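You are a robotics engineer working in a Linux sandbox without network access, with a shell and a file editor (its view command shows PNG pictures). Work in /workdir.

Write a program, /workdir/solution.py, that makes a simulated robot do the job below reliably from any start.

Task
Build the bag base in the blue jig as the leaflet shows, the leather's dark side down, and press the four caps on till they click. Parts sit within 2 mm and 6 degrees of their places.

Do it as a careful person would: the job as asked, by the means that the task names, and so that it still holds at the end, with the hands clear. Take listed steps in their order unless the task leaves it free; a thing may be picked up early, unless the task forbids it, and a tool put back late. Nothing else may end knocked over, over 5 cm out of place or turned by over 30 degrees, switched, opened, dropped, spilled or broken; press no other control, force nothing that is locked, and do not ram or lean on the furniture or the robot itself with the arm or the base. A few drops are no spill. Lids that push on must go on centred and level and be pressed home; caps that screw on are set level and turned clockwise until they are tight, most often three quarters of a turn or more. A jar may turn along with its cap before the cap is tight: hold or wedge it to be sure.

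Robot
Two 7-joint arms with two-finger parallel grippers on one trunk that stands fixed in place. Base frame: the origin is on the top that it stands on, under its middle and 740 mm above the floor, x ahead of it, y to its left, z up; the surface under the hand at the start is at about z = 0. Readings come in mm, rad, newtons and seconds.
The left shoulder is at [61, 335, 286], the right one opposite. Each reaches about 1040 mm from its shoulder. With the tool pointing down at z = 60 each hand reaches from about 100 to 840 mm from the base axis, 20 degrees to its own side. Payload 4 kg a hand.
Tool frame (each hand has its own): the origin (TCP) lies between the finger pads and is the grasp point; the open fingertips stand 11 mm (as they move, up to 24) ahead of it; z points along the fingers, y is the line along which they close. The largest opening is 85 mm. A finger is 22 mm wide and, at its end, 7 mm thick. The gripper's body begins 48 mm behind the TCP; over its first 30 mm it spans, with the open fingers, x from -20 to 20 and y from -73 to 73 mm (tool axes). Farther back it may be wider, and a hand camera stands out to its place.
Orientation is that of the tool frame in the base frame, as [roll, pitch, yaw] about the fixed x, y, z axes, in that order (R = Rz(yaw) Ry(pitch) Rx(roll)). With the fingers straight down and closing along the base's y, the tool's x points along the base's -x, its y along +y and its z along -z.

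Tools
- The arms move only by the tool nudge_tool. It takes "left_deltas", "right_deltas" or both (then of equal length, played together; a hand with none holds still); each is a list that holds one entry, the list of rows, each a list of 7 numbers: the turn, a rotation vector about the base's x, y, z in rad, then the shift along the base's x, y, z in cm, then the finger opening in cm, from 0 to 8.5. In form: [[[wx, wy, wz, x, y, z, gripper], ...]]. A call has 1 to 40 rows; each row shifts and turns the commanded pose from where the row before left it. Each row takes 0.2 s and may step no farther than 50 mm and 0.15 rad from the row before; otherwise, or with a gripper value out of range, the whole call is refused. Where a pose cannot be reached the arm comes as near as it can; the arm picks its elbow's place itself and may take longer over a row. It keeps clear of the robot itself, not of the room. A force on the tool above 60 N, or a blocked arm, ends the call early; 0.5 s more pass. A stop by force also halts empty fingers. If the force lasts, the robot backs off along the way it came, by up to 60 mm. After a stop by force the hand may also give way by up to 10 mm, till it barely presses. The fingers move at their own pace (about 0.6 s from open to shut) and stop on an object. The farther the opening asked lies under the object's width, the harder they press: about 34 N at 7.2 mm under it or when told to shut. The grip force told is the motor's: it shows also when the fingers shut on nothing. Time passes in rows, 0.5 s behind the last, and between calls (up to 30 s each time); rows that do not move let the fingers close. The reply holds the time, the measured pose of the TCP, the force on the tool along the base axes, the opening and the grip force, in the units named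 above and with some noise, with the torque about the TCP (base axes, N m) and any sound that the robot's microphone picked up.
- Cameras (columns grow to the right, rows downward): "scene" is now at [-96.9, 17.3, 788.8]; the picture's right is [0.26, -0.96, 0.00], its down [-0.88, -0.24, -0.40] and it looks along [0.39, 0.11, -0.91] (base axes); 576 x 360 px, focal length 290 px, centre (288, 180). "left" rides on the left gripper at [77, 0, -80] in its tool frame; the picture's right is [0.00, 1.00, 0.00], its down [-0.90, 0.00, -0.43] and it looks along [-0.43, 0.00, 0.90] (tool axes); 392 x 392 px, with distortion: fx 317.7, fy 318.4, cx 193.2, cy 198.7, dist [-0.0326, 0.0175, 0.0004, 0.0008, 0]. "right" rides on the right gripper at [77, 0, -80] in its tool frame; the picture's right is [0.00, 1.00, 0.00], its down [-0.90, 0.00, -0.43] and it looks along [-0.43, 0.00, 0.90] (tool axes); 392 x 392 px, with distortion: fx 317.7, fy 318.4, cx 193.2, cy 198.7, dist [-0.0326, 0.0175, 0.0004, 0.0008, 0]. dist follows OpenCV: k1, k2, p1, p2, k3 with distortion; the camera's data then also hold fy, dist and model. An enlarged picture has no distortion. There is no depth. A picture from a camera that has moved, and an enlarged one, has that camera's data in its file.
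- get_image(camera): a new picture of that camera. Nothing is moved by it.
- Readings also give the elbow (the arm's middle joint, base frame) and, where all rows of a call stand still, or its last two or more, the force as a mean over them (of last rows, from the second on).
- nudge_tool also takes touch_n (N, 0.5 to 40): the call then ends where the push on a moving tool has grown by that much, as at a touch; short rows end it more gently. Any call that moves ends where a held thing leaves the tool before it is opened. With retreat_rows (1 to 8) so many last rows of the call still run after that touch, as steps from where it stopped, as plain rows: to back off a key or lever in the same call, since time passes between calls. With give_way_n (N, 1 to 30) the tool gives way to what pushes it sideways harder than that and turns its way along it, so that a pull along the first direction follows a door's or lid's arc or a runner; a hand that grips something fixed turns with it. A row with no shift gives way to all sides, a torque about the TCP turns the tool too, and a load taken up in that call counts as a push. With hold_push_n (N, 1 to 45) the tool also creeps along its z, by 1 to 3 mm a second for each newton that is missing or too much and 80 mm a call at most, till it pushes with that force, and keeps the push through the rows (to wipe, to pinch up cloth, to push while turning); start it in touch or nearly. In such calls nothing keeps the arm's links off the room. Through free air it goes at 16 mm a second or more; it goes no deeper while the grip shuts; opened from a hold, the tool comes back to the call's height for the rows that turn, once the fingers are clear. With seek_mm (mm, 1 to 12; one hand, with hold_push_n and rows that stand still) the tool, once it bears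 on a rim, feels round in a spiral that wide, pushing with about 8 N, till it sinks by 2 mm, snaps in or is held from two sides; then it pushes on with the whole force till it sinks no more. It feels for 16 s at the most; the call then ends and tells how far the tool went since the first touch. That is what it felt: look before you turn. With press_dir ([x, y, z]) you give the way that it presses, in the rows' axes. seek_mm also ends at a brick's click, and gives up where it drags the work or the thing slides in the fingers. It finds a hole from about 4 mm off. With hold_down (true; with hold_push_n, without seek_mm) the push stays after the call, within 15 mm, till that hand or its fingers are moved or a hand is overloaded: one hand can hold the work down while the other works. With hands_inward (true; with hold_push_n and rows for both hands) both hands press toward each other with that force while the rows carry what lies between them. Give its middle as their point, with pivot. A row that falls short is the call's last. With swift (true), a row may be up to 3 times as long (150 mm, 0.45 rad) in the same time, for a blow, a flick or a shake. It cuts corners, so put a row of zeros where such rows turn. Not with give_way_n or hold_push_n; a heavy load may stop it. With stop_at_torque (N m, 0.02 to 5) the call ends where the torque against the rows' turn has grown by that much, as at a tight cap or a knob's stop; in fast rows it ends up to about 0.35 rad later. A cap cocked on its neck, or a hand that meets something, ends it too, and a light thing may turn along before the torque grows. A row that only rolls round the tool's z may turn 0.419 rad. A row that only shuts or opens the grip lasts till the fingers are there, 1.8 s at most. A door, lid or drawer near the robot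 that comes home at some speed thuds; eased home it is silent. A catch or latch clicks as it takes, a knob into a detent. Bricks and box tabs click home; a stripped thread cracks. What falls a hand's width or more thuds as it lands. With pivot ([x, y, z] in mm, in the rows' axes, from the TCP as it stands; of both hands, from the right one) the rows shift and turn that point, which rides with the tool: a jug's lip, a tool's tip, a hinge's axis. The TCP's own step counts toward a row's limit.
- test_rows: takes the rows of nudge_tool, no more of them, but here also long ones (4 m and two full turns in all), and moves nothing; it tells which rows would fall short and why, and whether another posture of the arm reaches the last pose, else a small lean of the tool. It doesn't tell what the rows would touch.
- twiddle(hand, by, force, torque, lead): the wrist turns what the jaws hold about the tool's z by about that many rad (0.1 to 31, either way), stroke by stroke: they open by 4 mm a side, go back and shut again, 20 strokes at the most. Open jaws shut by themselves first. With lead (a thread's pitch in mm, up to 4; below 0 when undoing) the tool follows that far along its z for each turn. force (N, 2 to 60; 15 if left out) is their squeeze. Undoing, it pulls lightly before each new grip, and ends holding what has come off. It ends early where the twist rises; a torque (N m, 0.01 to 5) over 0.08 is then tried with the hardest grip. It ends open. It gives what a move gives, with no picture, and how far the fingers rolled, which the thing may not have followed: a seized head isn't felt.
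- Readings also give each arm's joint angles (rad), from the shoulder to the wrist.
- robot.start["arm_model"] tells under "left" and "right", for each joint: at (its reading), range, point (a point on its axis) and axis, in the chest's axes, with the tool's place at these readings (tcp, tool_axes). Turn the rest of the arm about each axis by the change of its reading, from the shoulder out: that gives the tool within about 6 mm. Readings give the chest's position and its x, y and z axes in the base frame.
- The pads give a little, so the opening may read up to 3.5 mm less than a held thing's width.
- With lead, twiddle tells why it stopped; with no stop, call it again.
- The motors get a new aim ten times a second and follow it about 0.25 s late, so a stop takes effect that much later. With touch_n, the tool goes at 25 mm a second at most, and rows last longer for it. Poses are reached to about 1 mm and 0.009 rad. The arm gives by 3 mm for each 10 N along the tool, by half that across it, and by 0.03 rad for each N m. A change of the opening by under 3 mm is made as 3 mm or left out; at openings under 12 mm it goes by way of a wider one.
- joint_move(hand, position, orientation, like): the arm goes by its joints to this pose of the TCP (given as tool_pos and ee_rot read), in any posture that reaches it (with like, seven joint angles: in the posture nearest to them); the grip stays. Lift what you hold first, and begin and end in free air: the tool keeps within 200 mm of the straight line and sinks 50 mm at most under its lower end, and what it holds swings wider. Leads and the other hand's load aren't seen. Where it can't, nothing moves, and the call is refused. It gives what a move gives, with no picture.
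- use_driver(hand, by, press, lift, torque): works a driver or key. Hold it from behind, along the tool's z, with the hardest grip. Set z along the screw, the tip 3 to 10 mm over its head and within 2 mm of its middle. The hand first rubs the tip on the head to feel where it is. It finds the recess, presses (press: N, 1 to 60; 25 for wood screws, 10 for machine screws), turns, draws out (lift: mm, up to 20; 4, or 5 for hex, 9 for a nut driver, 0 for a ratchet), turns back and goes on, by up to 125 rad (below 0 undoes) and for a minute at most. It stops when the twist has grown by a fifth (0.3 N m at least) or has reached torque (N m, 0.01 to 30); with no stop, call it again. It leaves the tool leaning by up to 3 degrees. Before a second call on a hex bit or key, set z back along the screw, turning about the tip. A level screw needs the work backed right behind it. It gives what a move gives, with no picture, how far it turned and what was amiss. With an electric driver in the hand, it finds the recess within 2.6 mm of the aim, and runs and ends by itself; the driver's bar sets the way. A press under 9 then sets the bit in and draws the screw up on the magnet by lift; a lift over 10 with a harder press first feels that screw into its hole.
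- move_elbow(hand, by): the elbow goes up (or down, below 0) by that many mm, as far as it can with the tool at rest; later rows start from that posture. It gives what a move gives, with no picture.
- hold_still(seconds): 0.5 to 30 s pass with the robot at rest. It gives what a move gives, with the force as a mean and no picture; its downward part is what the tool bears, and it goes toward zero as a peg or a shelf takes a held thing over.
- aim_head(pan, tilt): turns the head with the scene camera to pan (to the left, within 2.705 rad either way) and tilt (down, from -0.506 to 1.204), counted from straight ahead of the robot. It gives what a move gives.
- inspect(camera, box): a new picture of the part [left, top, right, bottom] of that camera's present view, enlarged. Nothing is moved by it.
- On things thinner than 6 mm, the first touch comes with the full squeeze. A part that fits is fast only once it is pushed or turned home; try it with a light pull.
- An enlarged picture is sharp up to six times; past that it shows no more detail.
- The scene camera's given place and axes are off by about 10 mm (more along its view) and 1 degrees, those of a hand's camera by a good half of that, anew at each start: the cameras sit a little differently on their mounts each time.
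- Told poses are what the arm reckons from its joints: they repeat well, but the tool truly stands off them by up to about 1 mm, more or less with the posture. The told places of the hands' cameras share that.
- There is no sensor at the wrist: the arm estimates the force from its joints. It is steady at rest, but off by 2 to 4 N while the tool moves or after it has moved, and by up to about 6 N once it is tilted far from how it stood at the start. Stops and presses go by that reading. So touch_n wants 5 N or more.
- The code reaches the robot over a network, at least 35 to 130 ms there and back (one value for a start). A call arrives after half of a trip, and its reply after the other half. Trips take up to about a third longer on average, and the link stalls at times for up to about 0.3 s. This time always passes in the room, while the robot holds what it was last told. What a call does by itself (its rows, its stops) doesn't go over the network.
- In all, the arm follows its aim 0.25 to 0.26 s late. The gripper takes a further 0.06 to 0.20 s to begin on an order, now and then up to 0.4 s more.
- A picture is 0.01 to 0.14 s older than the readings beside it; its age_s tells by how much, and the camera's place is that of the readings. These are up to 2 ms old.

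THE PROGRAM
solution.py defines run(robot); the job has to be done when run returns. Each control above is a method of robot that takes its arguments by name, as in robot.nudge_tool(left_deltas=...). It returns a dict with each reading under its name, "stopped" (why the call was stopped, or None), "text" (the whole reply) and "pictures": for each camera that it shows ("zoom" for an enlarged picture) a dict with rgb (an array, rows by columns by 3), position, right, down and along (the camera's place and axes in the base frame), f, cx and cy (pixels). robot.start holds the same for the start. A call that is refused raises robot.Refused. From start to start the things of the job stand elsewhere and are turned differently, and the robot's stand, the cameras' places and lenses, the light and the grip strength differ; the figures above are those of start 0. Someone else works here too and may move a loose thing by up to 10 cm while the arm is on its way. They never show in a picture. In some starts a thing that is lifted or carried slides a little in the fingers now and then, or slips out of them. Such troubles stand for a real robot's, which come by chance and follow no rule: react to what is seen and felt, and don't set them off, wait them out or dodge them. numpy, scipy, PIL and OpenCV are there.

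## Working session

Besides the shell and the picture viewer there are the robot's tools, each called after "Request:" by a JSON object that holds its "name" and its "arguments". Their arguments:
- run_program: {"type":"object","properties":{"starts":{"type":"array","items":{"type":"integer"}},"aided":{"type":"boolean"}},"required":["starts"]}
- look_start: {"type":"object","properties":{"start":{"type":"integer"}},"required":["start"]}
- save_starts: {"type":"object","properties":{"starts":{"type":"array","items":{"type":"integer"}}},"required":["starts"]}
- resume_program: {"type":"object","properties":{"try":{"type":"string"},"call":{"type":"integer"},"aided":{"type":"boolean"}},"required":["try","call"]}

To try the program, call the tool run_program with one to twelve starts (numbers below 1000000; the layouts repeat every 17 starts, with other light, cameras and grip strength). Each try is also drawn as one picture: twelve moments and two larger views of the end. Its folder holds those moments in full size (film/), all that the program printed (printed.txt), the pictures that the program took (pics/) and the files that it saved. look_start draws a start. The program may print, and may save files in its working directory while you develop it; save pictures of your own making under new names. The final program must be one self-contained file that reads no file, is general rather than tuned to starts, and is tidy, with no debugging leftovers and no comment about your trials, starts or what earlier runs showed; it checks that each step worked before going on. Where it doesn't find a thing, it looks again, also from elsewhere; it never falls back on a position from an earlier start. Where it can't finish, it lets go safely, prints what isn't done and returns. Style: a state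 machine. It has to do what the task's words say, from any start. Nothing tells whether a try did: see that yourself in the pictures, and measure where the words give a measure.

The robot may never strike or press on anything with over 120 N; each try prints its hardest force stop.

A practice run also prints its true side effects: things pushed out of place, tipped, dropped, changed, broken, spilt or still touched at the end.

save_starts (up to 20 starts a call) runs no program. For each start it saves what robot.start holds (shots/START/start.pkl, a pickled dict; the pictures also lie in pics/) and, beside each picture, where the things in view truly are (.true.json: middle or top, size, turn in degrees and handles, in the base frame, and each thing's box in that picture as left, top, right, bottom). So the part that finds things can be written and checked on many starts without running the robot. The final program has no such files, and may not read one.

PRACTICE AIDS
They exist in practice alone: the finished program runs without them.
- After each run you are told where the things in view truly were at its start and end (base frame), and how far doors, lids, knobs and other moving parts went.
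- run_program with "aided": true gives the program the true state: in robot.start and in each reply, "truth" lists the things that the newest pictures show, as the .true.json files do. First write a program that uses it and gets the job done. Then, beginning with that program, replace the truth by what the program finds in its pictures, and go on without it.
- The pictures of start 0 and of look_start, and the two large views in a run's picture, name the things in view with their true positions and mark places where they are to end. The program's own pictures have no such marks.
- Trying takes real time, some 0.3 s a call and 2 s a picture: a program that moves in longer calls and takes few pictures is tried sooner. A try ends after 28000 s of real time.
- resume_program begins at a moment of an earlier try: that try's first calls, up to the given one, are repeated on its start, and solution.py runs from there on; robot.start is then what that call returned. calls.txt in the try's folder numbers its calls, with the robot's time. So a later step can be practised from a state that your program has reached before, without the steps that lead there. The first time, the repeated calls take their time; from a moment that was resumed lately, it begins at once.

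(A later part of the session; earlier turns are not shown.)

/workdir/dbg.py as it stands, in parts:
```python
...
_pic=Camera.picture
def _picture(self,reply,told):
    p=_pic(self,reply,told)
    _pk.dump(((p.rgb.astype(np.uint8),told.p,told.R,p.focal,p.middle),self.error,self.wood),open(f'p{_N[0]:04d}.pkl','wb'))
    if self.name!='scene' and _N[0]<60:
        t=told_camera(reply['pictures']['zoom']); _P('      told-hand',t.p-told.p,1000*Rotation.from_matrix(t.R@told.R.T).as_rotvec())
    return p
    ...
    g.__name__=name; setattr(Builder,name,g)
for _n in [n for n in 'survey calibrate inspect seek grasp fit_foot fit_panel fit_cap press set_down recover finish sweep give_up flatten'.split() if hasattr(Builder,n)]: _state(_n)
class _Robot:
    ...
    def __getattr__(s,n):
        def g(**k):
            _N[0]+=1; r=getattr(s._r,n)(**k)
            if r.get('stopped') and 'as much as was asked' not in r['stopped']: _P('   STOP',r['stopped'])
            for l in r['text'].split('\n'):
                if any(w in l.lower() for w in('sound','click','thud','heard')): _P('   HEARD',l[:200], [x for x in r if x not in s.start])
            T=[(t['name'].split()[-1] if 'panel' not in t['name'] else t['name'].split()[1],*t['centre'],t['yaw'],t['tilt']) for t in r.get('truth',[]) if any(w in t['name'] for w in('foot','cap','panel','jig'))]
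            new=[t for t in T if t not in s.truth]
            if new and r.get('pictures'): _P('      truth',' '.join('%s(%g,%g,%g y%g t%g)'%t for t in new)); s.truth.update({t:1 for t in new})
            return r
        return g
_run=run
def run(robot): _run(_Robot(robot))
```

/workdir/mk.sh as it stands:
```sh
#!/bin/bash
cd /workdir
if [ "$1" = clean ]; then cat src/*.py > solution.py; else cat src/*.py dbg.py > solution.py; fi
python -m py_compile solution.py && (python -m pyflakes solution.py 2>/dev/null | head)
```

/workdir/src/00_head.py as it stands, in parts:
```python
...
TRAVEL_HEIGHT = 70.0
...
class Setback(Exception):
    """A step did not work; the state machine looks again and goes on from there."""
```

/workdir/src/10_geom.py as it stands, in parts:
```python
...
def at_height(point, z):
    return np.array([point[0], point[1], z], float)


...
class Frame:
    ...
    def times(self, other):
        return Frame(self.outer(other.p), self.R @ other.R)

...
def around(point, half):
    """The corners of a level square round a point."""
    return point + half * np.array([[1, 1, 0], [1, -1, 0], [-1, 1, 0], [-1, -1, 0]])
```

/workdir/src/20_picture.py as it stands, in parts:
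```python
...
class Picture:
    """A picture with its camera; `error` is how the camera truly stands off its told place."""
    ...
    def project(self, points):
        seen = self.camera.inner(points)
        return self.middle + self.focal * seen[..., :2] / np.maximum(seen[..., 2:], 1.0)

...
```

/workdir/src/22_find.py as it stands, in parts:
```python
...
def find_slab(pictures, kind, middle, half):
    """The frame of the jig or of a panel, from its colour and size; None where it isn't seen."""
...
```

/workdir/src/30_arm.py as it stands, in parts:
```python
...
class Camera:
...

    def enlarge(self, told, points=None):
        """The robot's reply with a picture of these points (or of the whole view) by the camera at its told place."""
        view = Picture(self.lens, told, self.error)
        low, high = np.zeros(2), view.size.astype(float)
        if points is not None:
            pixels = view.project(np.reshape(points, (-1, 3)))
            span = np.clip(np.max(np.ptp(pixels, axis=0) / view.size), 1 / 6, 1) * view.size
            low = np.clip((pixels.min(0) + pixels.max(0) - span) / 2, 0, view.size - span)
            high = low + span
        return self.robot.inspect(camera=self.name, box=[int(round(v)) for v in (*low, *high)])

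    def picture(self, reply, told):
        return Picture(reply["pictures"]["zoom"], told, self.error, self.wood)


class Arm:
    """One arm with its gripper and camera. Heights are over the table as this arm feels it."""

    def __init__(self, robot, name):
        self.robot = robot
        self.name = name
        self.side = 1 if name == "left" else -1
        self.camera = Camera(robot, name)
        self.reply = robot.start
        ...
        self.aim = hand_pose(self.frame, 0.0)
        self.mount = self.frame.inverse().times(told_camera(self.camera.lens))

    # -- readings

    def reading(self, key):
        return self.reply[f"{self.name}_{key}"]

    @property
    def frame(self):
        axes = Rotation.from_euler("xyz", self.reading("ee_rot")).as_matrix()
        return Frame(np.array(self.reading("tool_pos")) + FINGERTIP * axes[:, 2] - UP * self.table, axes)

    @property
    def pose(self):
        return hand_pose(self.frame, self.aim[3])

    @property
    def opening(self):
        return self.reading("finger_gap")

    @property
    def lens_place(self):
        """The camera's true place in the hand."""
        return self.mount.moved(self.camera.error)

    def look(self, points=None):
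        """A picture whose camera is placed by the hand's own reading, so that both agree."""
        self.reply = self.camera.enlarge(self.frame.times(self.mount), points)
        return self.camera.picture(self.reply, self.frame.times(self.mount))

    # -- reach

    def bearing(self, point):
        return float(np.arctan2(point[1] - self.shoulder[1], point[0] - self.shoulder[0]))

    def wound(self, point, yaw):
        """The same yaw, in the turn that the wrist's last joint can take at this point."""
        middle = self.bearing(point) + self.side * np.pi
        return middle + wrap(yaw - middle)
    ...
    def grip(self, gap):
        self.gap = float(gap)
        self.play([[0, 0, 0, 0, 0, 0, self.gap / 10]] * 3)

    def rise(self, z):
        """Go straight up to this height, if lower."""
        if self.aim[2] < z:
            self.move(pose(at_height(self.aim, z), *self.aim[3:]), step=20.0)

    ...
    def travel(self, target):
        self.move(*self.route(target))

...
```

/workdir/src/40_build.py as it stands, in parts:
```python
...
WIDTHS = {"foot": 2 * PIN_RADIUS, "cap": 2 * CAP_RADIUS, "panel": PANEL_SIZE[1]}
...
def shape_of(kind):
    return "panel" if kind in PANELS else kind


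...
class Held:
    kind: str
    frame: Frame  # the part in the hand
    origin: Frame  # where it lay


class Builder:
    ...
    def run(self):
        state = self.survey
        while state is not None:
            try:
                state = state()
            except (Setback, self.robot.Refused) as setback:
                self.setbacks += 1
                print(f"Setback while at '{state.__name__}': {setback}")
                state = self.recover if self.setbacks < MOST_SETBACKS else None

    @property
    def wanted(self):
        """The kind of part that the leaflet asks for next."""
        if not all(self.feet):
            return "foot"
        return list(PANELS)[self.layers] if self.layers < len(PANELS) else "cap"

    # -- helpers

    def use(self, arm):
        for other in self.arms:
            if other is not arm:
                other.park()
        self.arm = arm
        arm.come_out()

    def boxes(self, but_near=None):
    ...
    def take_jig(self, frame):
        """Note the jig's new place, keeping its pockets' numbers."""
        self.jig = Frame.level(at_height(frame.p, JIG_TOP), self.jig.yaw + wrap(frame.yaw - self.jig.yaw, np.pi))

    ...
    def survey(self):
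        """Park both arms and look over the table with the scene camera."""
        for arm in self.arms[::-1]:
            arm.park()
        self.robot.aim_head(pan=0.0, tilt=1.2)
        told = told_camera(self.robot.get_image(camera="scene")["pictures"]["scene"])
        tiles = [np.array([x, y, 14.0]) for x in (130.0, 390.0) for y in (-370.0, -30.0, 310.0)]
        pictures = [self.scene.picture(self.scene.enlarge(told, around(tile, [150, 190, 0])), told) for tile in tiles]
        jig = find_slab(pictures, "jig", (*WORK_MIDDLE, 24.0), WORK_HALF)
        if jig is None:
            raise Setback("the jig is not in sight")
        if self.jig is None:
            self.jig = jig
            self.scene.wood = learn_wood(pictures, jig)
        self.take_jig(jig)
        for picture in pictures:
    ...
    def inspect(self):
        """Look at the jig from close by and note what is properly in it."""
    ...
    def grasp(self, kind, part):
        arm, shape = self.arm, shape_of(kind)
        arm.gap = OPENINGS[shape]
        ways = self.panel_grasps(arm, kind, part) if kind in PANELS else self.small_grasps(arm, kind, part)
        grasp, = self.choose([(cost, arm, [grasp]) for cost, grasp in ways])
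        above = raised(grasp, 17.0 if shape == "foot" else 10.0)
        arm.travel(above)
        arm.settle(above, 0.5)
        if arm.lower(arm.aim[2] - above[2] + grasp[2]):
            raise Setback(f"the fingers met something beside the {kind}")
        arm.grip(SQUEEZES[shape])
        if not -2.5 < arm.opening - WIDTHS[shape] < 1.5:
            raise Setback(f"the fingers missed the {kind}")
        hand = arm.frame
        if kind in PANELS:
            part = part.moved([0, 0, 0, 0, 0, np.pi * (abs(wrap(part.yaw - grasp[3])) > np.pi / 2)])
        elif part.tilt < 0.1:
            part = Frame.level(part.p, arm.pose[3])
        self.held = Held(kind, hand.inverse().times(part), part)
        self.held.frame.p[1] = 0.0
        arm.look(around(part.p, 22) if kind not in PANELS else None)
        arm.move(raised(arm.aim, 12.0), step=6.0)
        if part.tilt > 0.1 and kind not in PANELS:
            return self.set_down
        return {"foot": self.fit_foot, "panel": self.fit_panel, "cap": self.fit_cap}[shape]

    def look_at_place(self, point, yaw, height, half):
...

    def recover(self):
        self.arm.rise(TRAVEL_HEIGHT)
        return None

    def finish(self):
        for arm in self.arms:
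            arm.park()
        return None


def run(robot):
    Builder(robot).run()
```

Request:
{"name": "run_program", "arguments": {"starts": [0,2], "aided": true}}

```text
start 0: the program crashed; ended at 18 s after 15 calls; force stops 0; side effects: none; picture: runs/013_start0/film.png
truly, at the start (base frame, mm): brown leather panel middle [348.0, 323.0, 23.0], turned -90.0 degrees; grey stiffener panel middle [172.0, 323.0, 23.0], turned -90.0 degrees; red lining panel middle [260.0, 323.0, 23.0], turned -90.0 degrees; thread spool middle [635.0, -307.0, 32.0], turned -90.0 degrees; thread spool middle [650.0, -387.0, 32.0], turned -90.0 degrees; bag base leaflet middle [524.0, 367.0, 133.0], turned -83.0 degrees; bag base board middle [260.0, 53.0, 11.0], turned -90.0 degrees; thread spool middle [640.0, -467.0, 32.0], turned -90.0 degrees; blue base jig middle [220.0, 53.0, 19.0], turned -90.0 degrees
truly, at the end (base frame, mm): brown leather panel middle [348.0, 323.0, 23.0], turned -90.0 degrees; grey stiffener panel middle [172.0, 323.0, 23.0], turned -90.0 degrees; red lining panel middle [260.0, 323.0, 23.0], turned -90.0 degrees; brass bag foot middle [91.0, -68.0, 12.0], turned 127.0 degrees; brass bag foot middle [155.0, -166.0, 21.0], turned 146.0 degrees; brass bag foot middle [160.0, -112.0, 21.0], turned -142.0 degrees; brass bag foot middle [338.0, -241.0, 21.0], turned -145.0 degrees; silver rivet cap middle [290.0, -137.0, 19.0], turned -90.0 degrees; silver rivet cap middle [290.0, -187.0, 19.0], turned -90.0 degrees; silver rivet cap middle [290.0, -237.0, 19.0], turned -90.0 degrees; blue base jig middle [220.0, 53.0, 19.0], turned -90.0 degrees; bag base board middle [260.0, 53.0, 11.0], turned -90.0 degrees;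 bag base leaflet middle [524.0, 367.0, 133.0], turned -83.0 degrees
Traceback (most recent call last):
  File "solution.py", line 1266, in run
    def run(robot): _run(_Robot(robot))
                    ~~~~^^^^^^^^^^^^^^^
  File "solution.py", line 1196, in run
    Builder(robot).run()
    ~~~~~~~~~~~~~~~~~~^^
  File "solution.py", line 771, in run
    state = state()
  File "solution.py", line 1243, in g
    try: r=f(self,*a)
           ~^^^^^^^^^
  File "solution.py", line 916, in calibrate
    jig = find_slab([arm.look()], "jig", at_height(self.jig.p, 24.0), 180.0)
                     ~~~~~~~~^^
  File "solution.py", line 601, in look
    return self.camera.picture(self.reply, self.frame.times(self.mount))
                                           ^^^^^^^^^^
  File "solution.py", line 582, in frame
    axes = Rotation.from_euler("xyz", self.reading("ee_rot")).as_matrix()
                                      ~~~~~~~~~~~~^^^^^^^^^^
  File "solution.py", line 578, in reading
    return self.reply[f"{self.name}_{key}"]
           ~~~~~~~~~~^^^^^^^^^^^^^^^^^^^^^^
KeyError: 'right_ee_rot'

start 2: the program crashed; ended at 27 s after 15 calls; force stops 0; side effects: none; picture: runs/013_start2/film.png
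truly, at the start (base frame, mm): brown leather panel middle [348.0, 273.0, 23.0], turned -90.0 degrees; grey stiffener panel middle [172.0, 273.0, 23.0], turned -90.0 degrees; red lining panel middle [260.0, 273.0, 23.0], turned -90.0 degrees; brass bag foot middle [165.0, -238.0, 21.0], turned 81.0 degrees; brass bag foot middle [373.0, -256.0, 21.0], turned -48.0 degrees; silver rivet cap middle [290.0, -337.0, 19.0], turned -90.0 degrees; bag base leaflet middle [572.0, 265.0, 133.0], turned -91.0 degrees; thread spool middle [635.0, -357.0, 32.0], turned -90.0 degrees; thread spool middle [650.0, -437.0, 32.0], turned -90.0 degrees; bag base board middle [260.0, 3.0, 11.0], turned -90.0 degrees; thread spool middle [640.0, -517.0, 32.0], turned -90.0 degrees; blue base jig middle [220.0, 3.0, 19.0], turned -90.0 degrees
truly, at the end (base frame, mm): brown leather panel middle [348.0, 273.0, 23.0], turned -90.0 degrees; grey stiffener panel middle [172.0, 273.0, 23.0], turned -90.0 degrees; red lining panel middle [260.0, 273.0, 23.0], turned -90.0 degrees; brass bag foot middle [165.0, -238.0, 21.0], turned 81.0 degrees; brass bag foot middle [136.0, -153.0, 21.0], turned 109.0 degrees; brass bag foot middle [373.0, -256.0, 21.0], turned -48.0 degrees; silver rivet cap middle [290.0, -187.0, 19.0], turned -90.0 degrees; silver rivet cap middle [290.0, -237.0, 19.0], turned -90.0 degrees; silver rivet cap middle [290.0, -287.0, 19.0], turned -90.0 degrees; blue base jig middle [220.0, 3.0, 19.0], turned -90.0 degrees; bag base board middle [260.0, 3.0, 11.0], turned -90.0 degrees; bag base leaflet middle [572.0, 265.0, 133.0], turned -91.0 degrees
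Traceback (most recent call last):
  File "solution.py", line 1266, in run
    def run(robot): _run(_Robot(robot))
                    ~~~~^^^^^^^^^^^^^^^
  File "solution.py", line 1196, in run
    Builder(robot).run()
    ~~~~~~~~~~~~~~~~~~^^
  File "solution.py", line 771, in run
    state = state()
  File "solution.py", line 1243, in g
    try: r=f(self,*a)
           ~^^^^^^^^^
  File "solution.py", line 916, in calibrate
    jig = find_slab([arm.look()], "jig", at_height(self.jig.p, 24.0), 180.0)
                     ~~~~~~~~^^
  File "solution.py", line 601, in look
    return self.camera.picture(self.reply, self.frame.times(self.mount))
                                           ^^^^^^^^^^
  File "solution.py", line 582, in frame
    axes = Rotation.from_euler("xyz", self.reading("ee_rot")).as_matrix()
                                      ~~~~~~~~~~~~^^^^^^^^^^
  File "solution.py", line 578, in reading
    return self.reply[f"{self.name}_{key}"]
           ~~~~~~~~~~^^^^^^^^^^^^^^^^^^^^^^
KeyError: 'right_ee_rot'
```

```bash
cd /workdir && grep told-hand runs/013_start0/log.txt | head -18; cut -c1-200 runs/013_start0/log.txt | awk '/== seek/{f=1} f' | grep -v "told-hand" | head -90
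```

```text
(no output)
```

```bash
cd /workdir && python - <<'EOF'
p='/workdir/src/30_arm.py'; s=open(p).read()
a=s.index('    def enlarge(self, told'); b=s.index('class Arm')
s=s[:a]+'''    def picture(self, told, points=None):
        """A picture of these points (or of the whole view) by the camera at its told place."""
        view = Picture(self.lens, told, self.error)
        low, high = np.zeros(2), view.size.astype(float)
        if points is not None:
            pixels = view.project(np.reshape(points, (-1, 3)))
            span = np.clip(np.max(np.ptp(pixels, axis=0) / view.size), 1 / 6, 1) * view.size
            low = np.clip((pixels.min(0) + pixels.max(0) - span) / 2, 0, view.size - span)
            high = low + span
        reply = self.robot.inspect(camera=self.name, box=[int(round(v)) for v in (*low, *high)])
        return Picture(reply["pictures"]["zoom"], told, self.error, self.wood)


'''+s[b:]
a=s.index('    def look(self'); b=s.index('    # -- reach')
s=s[:a]+'''    def rest(self):
        self.reply = self.robot.hold_still(seconds=0.5)

    def look(self, points=None):
        """A picture whose camera is placed by the hand's own reading, so that both agree."""
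        self.rest()
        return self.camera.picture(self.frame.times(self.mount), points)

'''+s[b:]
open(p,'w').write(s)
p='/workdir/src/40_build.py'; s=open(p).read()
s=s.replace('[self.scene.picture(self.scene.enlarge(told, around(tile, [150, 190, 0])), told) for tile in tiles]','[self.scene.picture(told, around(tile, [150, 190, 0])) for tile in tiles]')
open(p,'w').write(s)
p='/workdir/dbg.py'; s=open(p).read()
s=s.replace('''def _picture(self,reply,told):
    p=_pic(self,reply,told)''','''def _picture(self,told,points=None):
    p=_pic(self,told,points); reply=_N[1]''').replace("_N[0]<60","_N[0]<75").replace("r=getattr(s._r,n)(**k)","r=_N[1]=getattr(s._r,n)(**k)")
open(p,'w').write(s)
EOF
./mk.sh
```

```text
(no output)
```

Request:
{"name": "run_program", "arguments": {"starts": [0], "aided": true}}

```text
start 0: the program ran to its end; ended at 99 s after 77 calls; force stops 0; side effects: none; picture: runs/014_start0/film.png
truly, at the start (base frame, mm): brown leather panel middle [348.0, 323.0, 23.0], turned -90.0 degrees; grey stiffener panel middle [172.0, 323.0, 23.0], turned -90.0 degrees; red lining panel middle [260.0, 323.0, 23.0], turned -90.0 degrees; thread spool middle [635.0, -307.0, 32.0], turned -90.0 degrees; thread spool middle [650.0, -387.0, 32.0], turned -90.0 degrees; bag base leaflet middle [524.0, 367.0, 133.0], turned -83.0 degrees; bag base board middle [260.0, 53.0, 11.0], turned -90.0 degrees; thread spool middle [640.0, -467.0, 32.0], turned -90.0 degrees; blue base jig middle [220.0, 53.0, 19.0], turned -90.0 degrees
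truly, at the end (base frame, mm): brown leather panel middle [348.0, 323.0, 23.0], turned -90.0 degrees; grey stiffener panel middle [172.0, 323.0, 23.0], turned -90.0 degrees; red lining panel middle [260.0, 323.0, 23.0], turned -90.0 degrees; brass bag foot middle [327.0, -297.0, 21.0], turned -148.0 degrees; silver rivet cap middle [290.0, -237.0, 19.0], turned -90.0 degrees; silver rivet cap middle [290.0, -287.0, 19.0], turned -90.0 degrees; thread spool middle [635.0, -307.0, 32.0], turned -90.0 degrees; bag base board middle [260.0, 53.0, 11.0], turned -90.0 degrees; blue base jig middle [220.0, 53.0, 19.0], turned -90.0 degrees; thread spool middle [650.0, -387.0, 32.0], turned -90.0 degrees; thread spool middle [640.0, -467.0, 32.0], turned -90.0 degrees
Setback while at 'seek': the foot could not be measured
```

```bash
cd /workdir && grep told-hand runs/014_start0/log.txt | head -18; cut -c1-180 runs/014_start0/log.txt | awk '/== seek/{f=1} f' | grep -v "told-hand" | head -70
```

```text
[16]       told-hand [-1.63  2.12 -0.11] [-1.89  2.22  1.12]
[22]       told-hand [-1.49  2.55 -0.35] [-2.5   1.13 -0.08]
[25]       told-hand [-1.64  2.25 -0.36] [-3.05  1.82  0.93]
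[28]       told-hand [-0.94  3.77 -0.3 ] [-1.21  1.98 -0.07]
[31]       told-hand [ 0.11 -0.11 -0.41] [-1.64 -0.91 -0.01]
[34]       told-hand [ 0.01 -0.01 -0.51] [-1.83 -0.82  0.27]
[37]       told-hand [-1.37  0.4  -0.4 ] [-1.26  0.38  1.07]
[39]       told-hand [-1.37  0.4  -0.3 ] [-1.15  0.28  1.  ]
[46]       told-hand [-0.35 -2.44  0.08] [-0.98  1.61 -0.75]
[52]       told-hand [-0.59 -2.59 -0.08] [0.26 0.74 0.44]
[55]       told-hand [-0.59 -2.69  0.02] [0.26 0.39 0.42]
[58]       told-hand [ 0.98 -3.38 -0.24] [0.15 2.68 0.89]
[61]       told-hand [ 0.   -0.14 -0.01] [1.34 0.75 0.34]
[64]       told-hand [-0.36 -0.24  0.04] [ 1.16 -0.62  0.15]
[67]       told-hand [-0.84 -1.01  0.12] [-0.27  0.24 -0.35]
[69]       told-hand [-0.84 -1.01  0.12] [-0.27  0.24 -0.35]
[73]       told-hand [-0.48 -1.05  0.1 ] [0.22 0.98 0.89]
[69] == seek left 90.5 [False, False, False, False] 0 [False, False, False, False] 
[70]    choose 1 left [ 342.92 -241.04   17.      0.52    0.      0.  ]
[76]     fit_brass -> (None, 0.00)
[76]     measure_foot -> None
[76] !! Setback the foot could not be measured
[76] == recover left 98.4 [False, False, False, False] 0 [False, False, False, False] 
```

```bash
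cd /workdir && python - <<'EOF'
p='/workdir/src/40_build.py'; s=open(p).read()
a=s.index('    def recover(self)'); b=s.index('    def finish(self)')
s=s[:a]+'''    def recover(self):
        """Get clear after a setback, and choose how to go on."""
        arm = self.arm
        arm.rest()
        if self.held and not self.grips(self.held.kind):
            self.held = None
        if not arm.parked:
            if not self.held and arm.gap < arm.opening + 2:
                arm.grip(min(arm.opening + 10, 85.0))
            arm.rise(TRAVEL_HEIGHT, step=8.0)
        if not self.held:
            return self.survey
        self.held.failures += 1
        return self.find_jig if self.held.failures < 2 else self.set_down

    def find_jig(self):
        """With a part in the hand, look for the jig again from higher up."""
        arm = self.arm
        pictures = []
        for shift in (70.0, -40.0):
            view = arm.view(self.jig.p + [shift, 0, 0], arm.side * np.pi / 2, 280.0)
            arm.travel(view)
            pictures.append(arm.look())
        jig = find_slab(pictures, "jig", at_height(self.jig.p, 24.0), 250.0)
        if jig is None:
            raise Setback("the jig is not in sight")
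        self.take_jig(jig)
        return self.fitting

'''+s[b:]
s=s.replace('''        return {"foot": self.fit_foot, "panel": self.fit_panel, "cap": self.fit_cap}[shape]
''','''        return self.fitting
''')
s=s.replace('''    # -- helpers
''','''    @property
    def fitting(self):
        """The state that fits the held part."""
        return {"foot": self.fit_foot, "panel": self.fit_panel, "cap": self.fit_cap}[shape_of(self.held.kind)]

    # -- helpers

    def grips(self, kind):
        return -2.5 < self.arm.opening - WIDTHS[shape_of(kind)] < 1.5
''')
s=s.replace('if not -2.5 < arm.opening - WIDTHS[shape] < 1.5:','if not self.grips(kind):')
s=s.replace('''    origin: Frame  # where it lay
''','''    origin: Frame  # where it lay
    failures: int = 0
''')
s=s.replace('MOST_SETBACKS','MOST_SETBACKS')
open(p,'w').write(s)
p='/workdir/src/30_arm.py'; s=open(p).read()
s=s.replace('def rise(self, z):','def rise(self, z, step=20.0):').replace('*self.aim[3:]), step=20.0)','*self.aim[3:]), step=step)')
open(p,'w').write(s)
p='/workdir/dbg.py'; s=open(p).read()
s=s.replace("_N[0]<75","_N[0]<0").replace("'survey calibrate","'find_jig survey calibrate").replace("_run=run\n","_run=run\nMOST_SETBACKS=4\n")
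open(p,'w').write(s)
EOF
./mk.sh
```

```text
(no output)
```

Request:
{"name": "run_program", "arguments": {"starts": [0,2], "aided": true}}

```text
start 0: the program ran to its end; ended at 337 s after 280 calls; force stops 0; side effects: none; picture: runs/015_start0/film.png
truly, at the start (base frame, mm): brown leather panel middle [348.0, 323.0, 23.0], turned -90.0 degrees; grey stiffener panel middle [172.0, 323.0, 23.0], turned -90.0 degrees; red lining panel middle [260.0, 323.0, 23.0], turned -90.0 degrees; thread spool middle [635.0, -307.0, 32.0], turned -90.0 degrees; thread spool middle [650.0, -387.0, 32.0], turned -90.0 degrees; bag base leaflet middle [524.0, 367.0, 133.0], turned -83.0 degrees; bag base board middle [260.0, 53.0, 11.0], turned -90.0 degrees; thread spool middle [640.0, -467.0, 32.0], turned -90.0 degrees; blue base jig middle [220.0, 53.0, 19.0], turned -90.0 degrees
truly, at the end (base frame, mm): brown leather panel middle [220.0, 54.0, 34.0], turned -90.0 degrees; grey stiffener panel middle [172.0, 323.0, 23.0], turned -90.0 degrees; red lining panel middle [260.0, 323.0, 23.0], turned -90.0 degrees; brass bag foot middle [235.0, -22.0, 35.0], turned 128.0 degrees; brass bag foot middle [235.0, 129.0, 35.0], turned 145.0 degrees; brass bag foot middle [205.0, -22.0, 35.0], turned -140.0 degrees; brass bag foot middle [205.0, 128.0, 35.0], turned -175.0 degrees; silver rivet cap middle [290.0, -287.0, 19.0], turned -90.0 degrees; blue base jig middle [220.0, 53.0, 19.0], turned -90.0 degrees; bag base board middle [260.0, 53.0, 11.0], turned -90.0 degrees; bag base leaflet middle [524.0, 367.0, 133.0], turned -83.0 degrees
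Setback while at 'inspect': the panel does not lie flat on the stack
Setback while at 'inspect': the panel does not lie flat on the stack
Setback while at 'inspect': the panel does not lie flat on the stack
Setback while at 'inspect': the panel does not lie flat on the stack

start 2: the program ran to its end; ended at 304 s after 284 calls; force stops 0; side effects: none; picture: runs/015_start2/film.png
truly, at the start (base frame, mm): brown leather panel middle [348.0, 273.0, 23.0], turned -90.0 degrees; grey stiffener panel middle [172.0, 273.0, 23.0], turned -90.0 degrees; red lining panel middle [260.0, 273.0, 23.0], turned -90.0 degrees; brass bag foot middle [165.0, -238.0, 21.0], turned 81.0 degrees; brass bag foot middle [373.0, -256.0, 21.0], turned -48.0 degrees; silver rivet cap middle [290.0, -337.0, 19.0], turned -90.0 degrees; bag base leaflet middle [572.0, 265.0, 133.0], turned -91.0 degrees; thread spool middle [635.0, -357.0, 32.0], turned -90.0 degrees; thread spool middle [650.0, -437.0, 32.0], turned -90.0 degrees; bag base board middle [260.0, 3.0, 11.0], turned -90.0 degrees; thread spool middle [640.0, -517.0, 32.0], turned -90.0 degrees; blue base jig middle [220.0, 3.0, 19.0], turned -90.0 degrees
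truly, at the end (base frame, mm): brown leather panel middle [348.0, 273.0, 23.0], turned -90.0 degrees; grey stiffener panel middle [172.0, 273.0, 23.0], turned -90.0 degrees; red lining panel middle [260.0, 273.0, 23.0], turned -90.0 degrees; brass bag foot middle [165.0, -238.0, 21.0], turned 81.0 degrees; silver rivet cap middle [290.0, -287.0, 19.0], turned -90.0 degrees; silver rivet cap middle [290.0, -337.0, 19.0], turned -90.0 degrees; blue base jig middle [220.0, 3.0, 19.0], turned -90.0 degrees; bag base board middle [260.0, 3.0, 11.0], turned -90.0 degrees
Setback while at 'fit_foot': the foot did not go into its pocket
Setback while at 'fit_foot': the foot did not go into its pocket
Setback while at 'fit_foot': the left arm was stopped: stopped in row 14 (left hand): the held thing left the tool; the commanded pose is now the measured one
Setback while at 'seek': no way to reach it
```

```bash
cd /workdir && cut -c1-170 runs/015_start2/log.txt | awk '/== seek/{f=1} f' | grep -v "choose\|fit_brass\|match_in\|grip" | sed 's/False/F/g;s/True/T/g;s/  */ /g' | head -120
```

```text
[69] == seek left 98.3 [F, F, F, F] 0 [F, F, F, F] 
[76] measure_foot -> F([ 235.61 -306.05 19.28] yaw 1.95 tilt 7.2)
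[76] == grasp left 105.7 [F, F, F, F] 0 [F, F, F, F] 
[79] settle 1 [ 235.63 -306.43 39.26 0.52 0. 0. ] [ 0.01 -0.31 0.04 2.99 1. 3.59]
[80] lower 22.26 F [ 235.76 -306.73 22.5 0.53 0. 0. ] [0.6, -0.1, 1.1] 13.7
[83] truth foot(236,-306,21 y89 t1)
[84] == set_down left 114.6 [F, F, F, F] 0 [F, F, F, F] F([-0.21 0. 3.32] yaw -151.78 tilt 173.0)
[88] lower 12.32 T [321.81 8.43 22.64 0.01 0.06 0. ] [-1.1, -0.5, 1.1] 4.0
[91] == seek left 125.0 [F, F, F, F] 0 [F, F, F, F] 
[95] truth foot(322,8,21 y59 t0)
[98] measure_foot -> F([321.26 8.63 19.21] yaw 0.01 tilt 1.5)
[98] == grasp left 130.4 [F, F, F, F] 0 [F, F, F, F] 
[102] settle 2 [321.3 8.7 39.21 0. 0. 0. ] [ 0.38 0.06 0.49 -1.59 5. -1.59]
[103] lower 22.52 F [321.63 8.99 22.2 -0. 0.01 -0. ] [0.7, 0.2, 0.5] 13.9
[106] truth foot(322,9,21 y59 t0)
[107] == fit_foot left 140.4 [F, F, F, F] 0 [F, F, F, F] F([0.35 0. 2.99] yaw -180.00 tilt 179.6)
[110] locate_circle -> (F([205.12 78.01 28. ] yaw 0.00 tilt 0.0), 0.94)
[113] truth foot(205,78,42 y59 t0)
[115] settle 2 [205.49 78.02 41.99 -0. 0.01 -0. ] [ 0.12 0.17 -0.49 -2.83 5. 0. ]
[116] lower 29.88 T [205.86 77.79 36. -0.01 0.01 -0. ] [1.1, -0.5, 1.4] 4.0
[116] !! Setback the foot did not go into its pocket
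[116] == recover left 150.2 [F, F, F, F] 0 [F, F, F, F] F([0.35 0. 2.99] yaw -180.00 tilt 179.6)
[118] == find_jig left 152.8 [F, F, F, F] 0 [F, F, F, F] F([0.35 0. 2.99] yaw -180.00 tilt 179.6)
[121] truth foot(293,-39,173 y149 t0)
[124] truth foot(183,-38,173 y149 t0)
[124] find_slab jig -> F([219.96 2.87 24. ] yaw 90.07 tilt 0.0)
[124] == fit_foot left 160.3 [F, F, F, F] 0 [F, F, F, F] F([0.35 0. 2.99] yaw -180.00 tilt 179.6)
[127] locate_circle -> (F([205.22 78.15 28. ] yaw 0.00 tilt 0.0), 0.94)
[130] truth foot(205,77,41 y59 t0)
[134] settle 4 [205.59 78.15 41.99 0. 0.01 -0. ] [ 0.17 0.31 -0.39 2.39 7. -1. ]
[135] lower 29.98 T [205.99 78.56 36. 0. 0.01 -0. ] [0.0, -1.1, 2.1] 4.0
[135] !! Setback the foot did not go into its pocket
[135] == recover left 173.9 [F, F, F, F] 0 [F, F, F, F] F([0.35 0. 2.99] yaw -180.00 tilt 179.6)
[137] == set_down left 176.6 [F, F, F, F] 0 [F, F, F, F] F([0.35 0. 2.99] yaw -180.00 tilt 179.6)
[141] lower 11.99 T [321.88 8.24 21.9 0. 0.01 0. ] [-0.2, -0.9, 1.1] 4.0
[144] == seek left 186.4 [F, F, F, F] 0 [F, F, F, F] 
[151] measure_foot -> F([322.13 8.6 18. ] yaw -0.00 tilt 0.6)
[151] == grasp left 191.8 [F, F, F, F] 0 [F, F, F, F] 
[155] settle 2 [322.11 8.59 38. 0. 0. 0. ] [-0.11 -0.47 -0.7 0.59 -4. 0.59]
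[156] lower 20.71 F [322.2 8.81 21.3 0. -0. 0. ] [0.8, 1.1, 1.5] 13.9
[160] == fit_foot left 202.0 [F, F, F, F] 0 [F, F, F, F] F([0.08 0. 3.2 ] yaw -180.00 tilt 179.8)
[163] locate_circle -> (F([205.11 78.2 28. ] yaw 0.00 tilt 0.0), 0.96)
[166] truth foot(205,78,43 y59 t0)
[169] settle 3 [205.17 78.19 42.2 0. -0. 0. ] [-0.1 -0.26 0. 2.39 1. 1. ]
[170] lower 30.23 T [205.47 78.14 34.9 0. -0. 0. ] [-0.2, -0.8, 0.7] 4.0
[172] == inspect left 214.6 [F, F, F, F] 0 [F, F, F, F] 
[175] truth foot(205,78,35 y50 t0)
[175] find_slab jig -> F([217.96 2.87 24. ] yaw 90.07 tilt 0.0)
[175] locate -> (F([206.05 78.41 31. ] yaw 0.00 tilt 0.0), 0.90)
[175] locate -> (F([235.1 77.92 28. ] yaw 0.00 tilt 0.0), 1.00)
[175] locate -> (F([204.81 -72.12 28. ] yaw 0.00 tilt 0.0), 1.00)
[175] locate -> (F([234.81 -72.16 28. ] yaw 0.00 tilt 0.0), 1.00)
[175] pattern_frame -> F([220.19 3.01 28.75] yaw 89.70 tilt 0.0)
[175] == seek left 217.4 [np.T_, np.F_, np.F_, np.F_] 0 [F, F, F, F] 
[182] measure_foot -> F([ 372.92 -256.1 18.53] yaw 0.02 tilt 0.5)
[182] == grasp left 225.3 [np.T_, np.F_, np.F_, np.F_] 0 [F, F, F, F] 
[187] settle 3 [ 372.9 -256.13 38.53 0. 0. 0. ] [-0.28 0.24 -0.63 3.59 -5. 0.59]
[188] lower 21.35 F [ 372.92 -255.16 20.9 0. -0. 0. ] [1.3, -0.7, 1.7] 13.9
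[192] == fit_foot left 236.3 [np.T_, np.F_, np.F_, np.F_] 0 [F, F, F, F] F([0.02 0. 2.67] yaw -180.00 tilt 179.7)
[193] STOP stopped in row 14 (left hand): the held thing left the tool; the commanded pose is now the measured one
[193] !! Setback the left arm was stopped: stopped in row 14 (left hand): the held thing left the tool; the commanded pose is now the measured one
[193] == recover left 239.7 [np.T_, np.F_, np.F_, np.F_] 0 [F, F, F, F] F([0.02 0. 2.67] yaw -180.00 tilt 179.7)
[196] == survey left 242.9 [np.T_, np.F_, np.F_, np.F_] 0 [F, F, F, F] 
[200] truth foot(315,38,21 y-46 t0)
[206] find_slab jig -> F([220. 2. 24.] yaw 90.87 tilt 0.0)
[206] find_slab leather -> F([342. 270. 24.] yaw 90.87 tilt 0.0)
[206] find_slab stiffener -> F([168. 270. 24.] yaw 90.87 tilt 0.0)
[206] find_slab lining -> F([256. 268. 24.] yaw 90.87 tilt 0.0)
[206] {'leather': [[342.0, 270.0]], 'stiffener': [[168.0, 270.0]], 'lining': [[256.0, 268.0]], 'foot': [[315.0, 39.0], [170.0, -236.0], [140.0, -151.0]], 'cap': [[298.0, 
[206] == inspect left 249.3 [np.T_, np.F_, np.F_, np.F_] 0 [F, F, F, F] 
[210] find_slab jig -> F([218. 4. 24.] yaw 90.07 tilt 0.0)
[210] locate -> (F([205.95 78.82 31. ] yaw 0.00 tilt 0.0), 0.90)
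[210] locate -> (F([235.08 78.33 28. ] yaw 0.00 tilt 0.0), 1.00)
[210] locate -> (F([204.77 -71.72 28. ] yaw 0.00 tilt 0.0), 1.00)
[210] locate -> (F([234.77 -71.73 28. ] yaw 0.00 tilt 0.0), 1.00)
[210] pattern_frame -> F([220.14 3.42 28.75] yaw 89.71 tilt 0.0)
[210] == seek left 261.1 [np.T_, np.F_, np.F_, np.F_] 0 [F, F, F, F] 
[217] measure_foot -> F([314.99 38.24 19.16] yaw 0.00 tilt 1.1)
[217] == grasp left 267.7 [np.T_, np.F_, np.F_, np.F_] 0 [F, F, F, F] 
[222] settle 3 [315.05 38.23 39.16 0. 0. 0. ] [ 0.2 0.23 0.14 -0.59 2. -1.59]
[223] lower 22.02 F [314.15 38.41 21.7 -0. 0. 0. ] [0.5, 0.7, 2.1] 14.4
[227] == fit_foot left 278.8 [np.T_, np.F_, np.F_, np.F_] 0 [F, F, F, F] F([-0.14 0. 2.84] yaw 180.00 tilt 179.9)
[230] truth foot(308,76,70 y-46 t0)
[230] locate_circle -> (F([235.03 78.25 28. ] yaw 0.00 tilt 0.0), 0.90)
[233] truth foot(235,78,41 y-47 t0)
[234] settle 1 [234.89 78.25 41.84 -0.01 0. 0. ] [ 0.26 -0.11 -0.24 -3.52 0. 1. ]
[235] lower 29.84 T [235.85 77.91 35.7 -0.01 0. 0. ] [-0.2, -0.1, 2.0] 4.0
[237] == inspect left 289.1 [np.T_, np.F_, np.F_, np.F_] 0 [F, F, F, F] 
[240] truth foot(236,78,35 y-47 t0)
[240] find_slab jig -> F([218.14 3.42 24. ] yaw 90.07 tilt 0.0)
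[240] locate -> (F([206.07 78.64 31. ] yaw 0.00 tilt 0.0), 0.90)
[240] locate -> (F([236.37 78.6 31. ] yaw 0.00 tilt 0.0), 0.90)
[240] locate -> (F([204.76 -71.73 28. ] yaw 0.00 tilt 0.0), 1.00)
[240] locate -> (F([234.7 -71.82 28. ] yaw 0.00 tilt 0.0), 1.00)
[240] pattern_frame -> F([220.48 3.42 29.5 ] yaw 89.45 tilt 0.0)
[240] == seek left 291.9 [np.T_, np.T_, np.F_, np.F_] 0 [F, F, F, F] 
[248] measure_foot -> F([ 164.91 -237.76 18.94] yaw -0.21 tilt 6.6)
[248] == grasp left 300.0 [np.T_, np.T_, np.F_, np.F_] 0 [F, F, F, F] 
[284] !! Setback no way to reach it
[284] !! Setback no way to reach it
```

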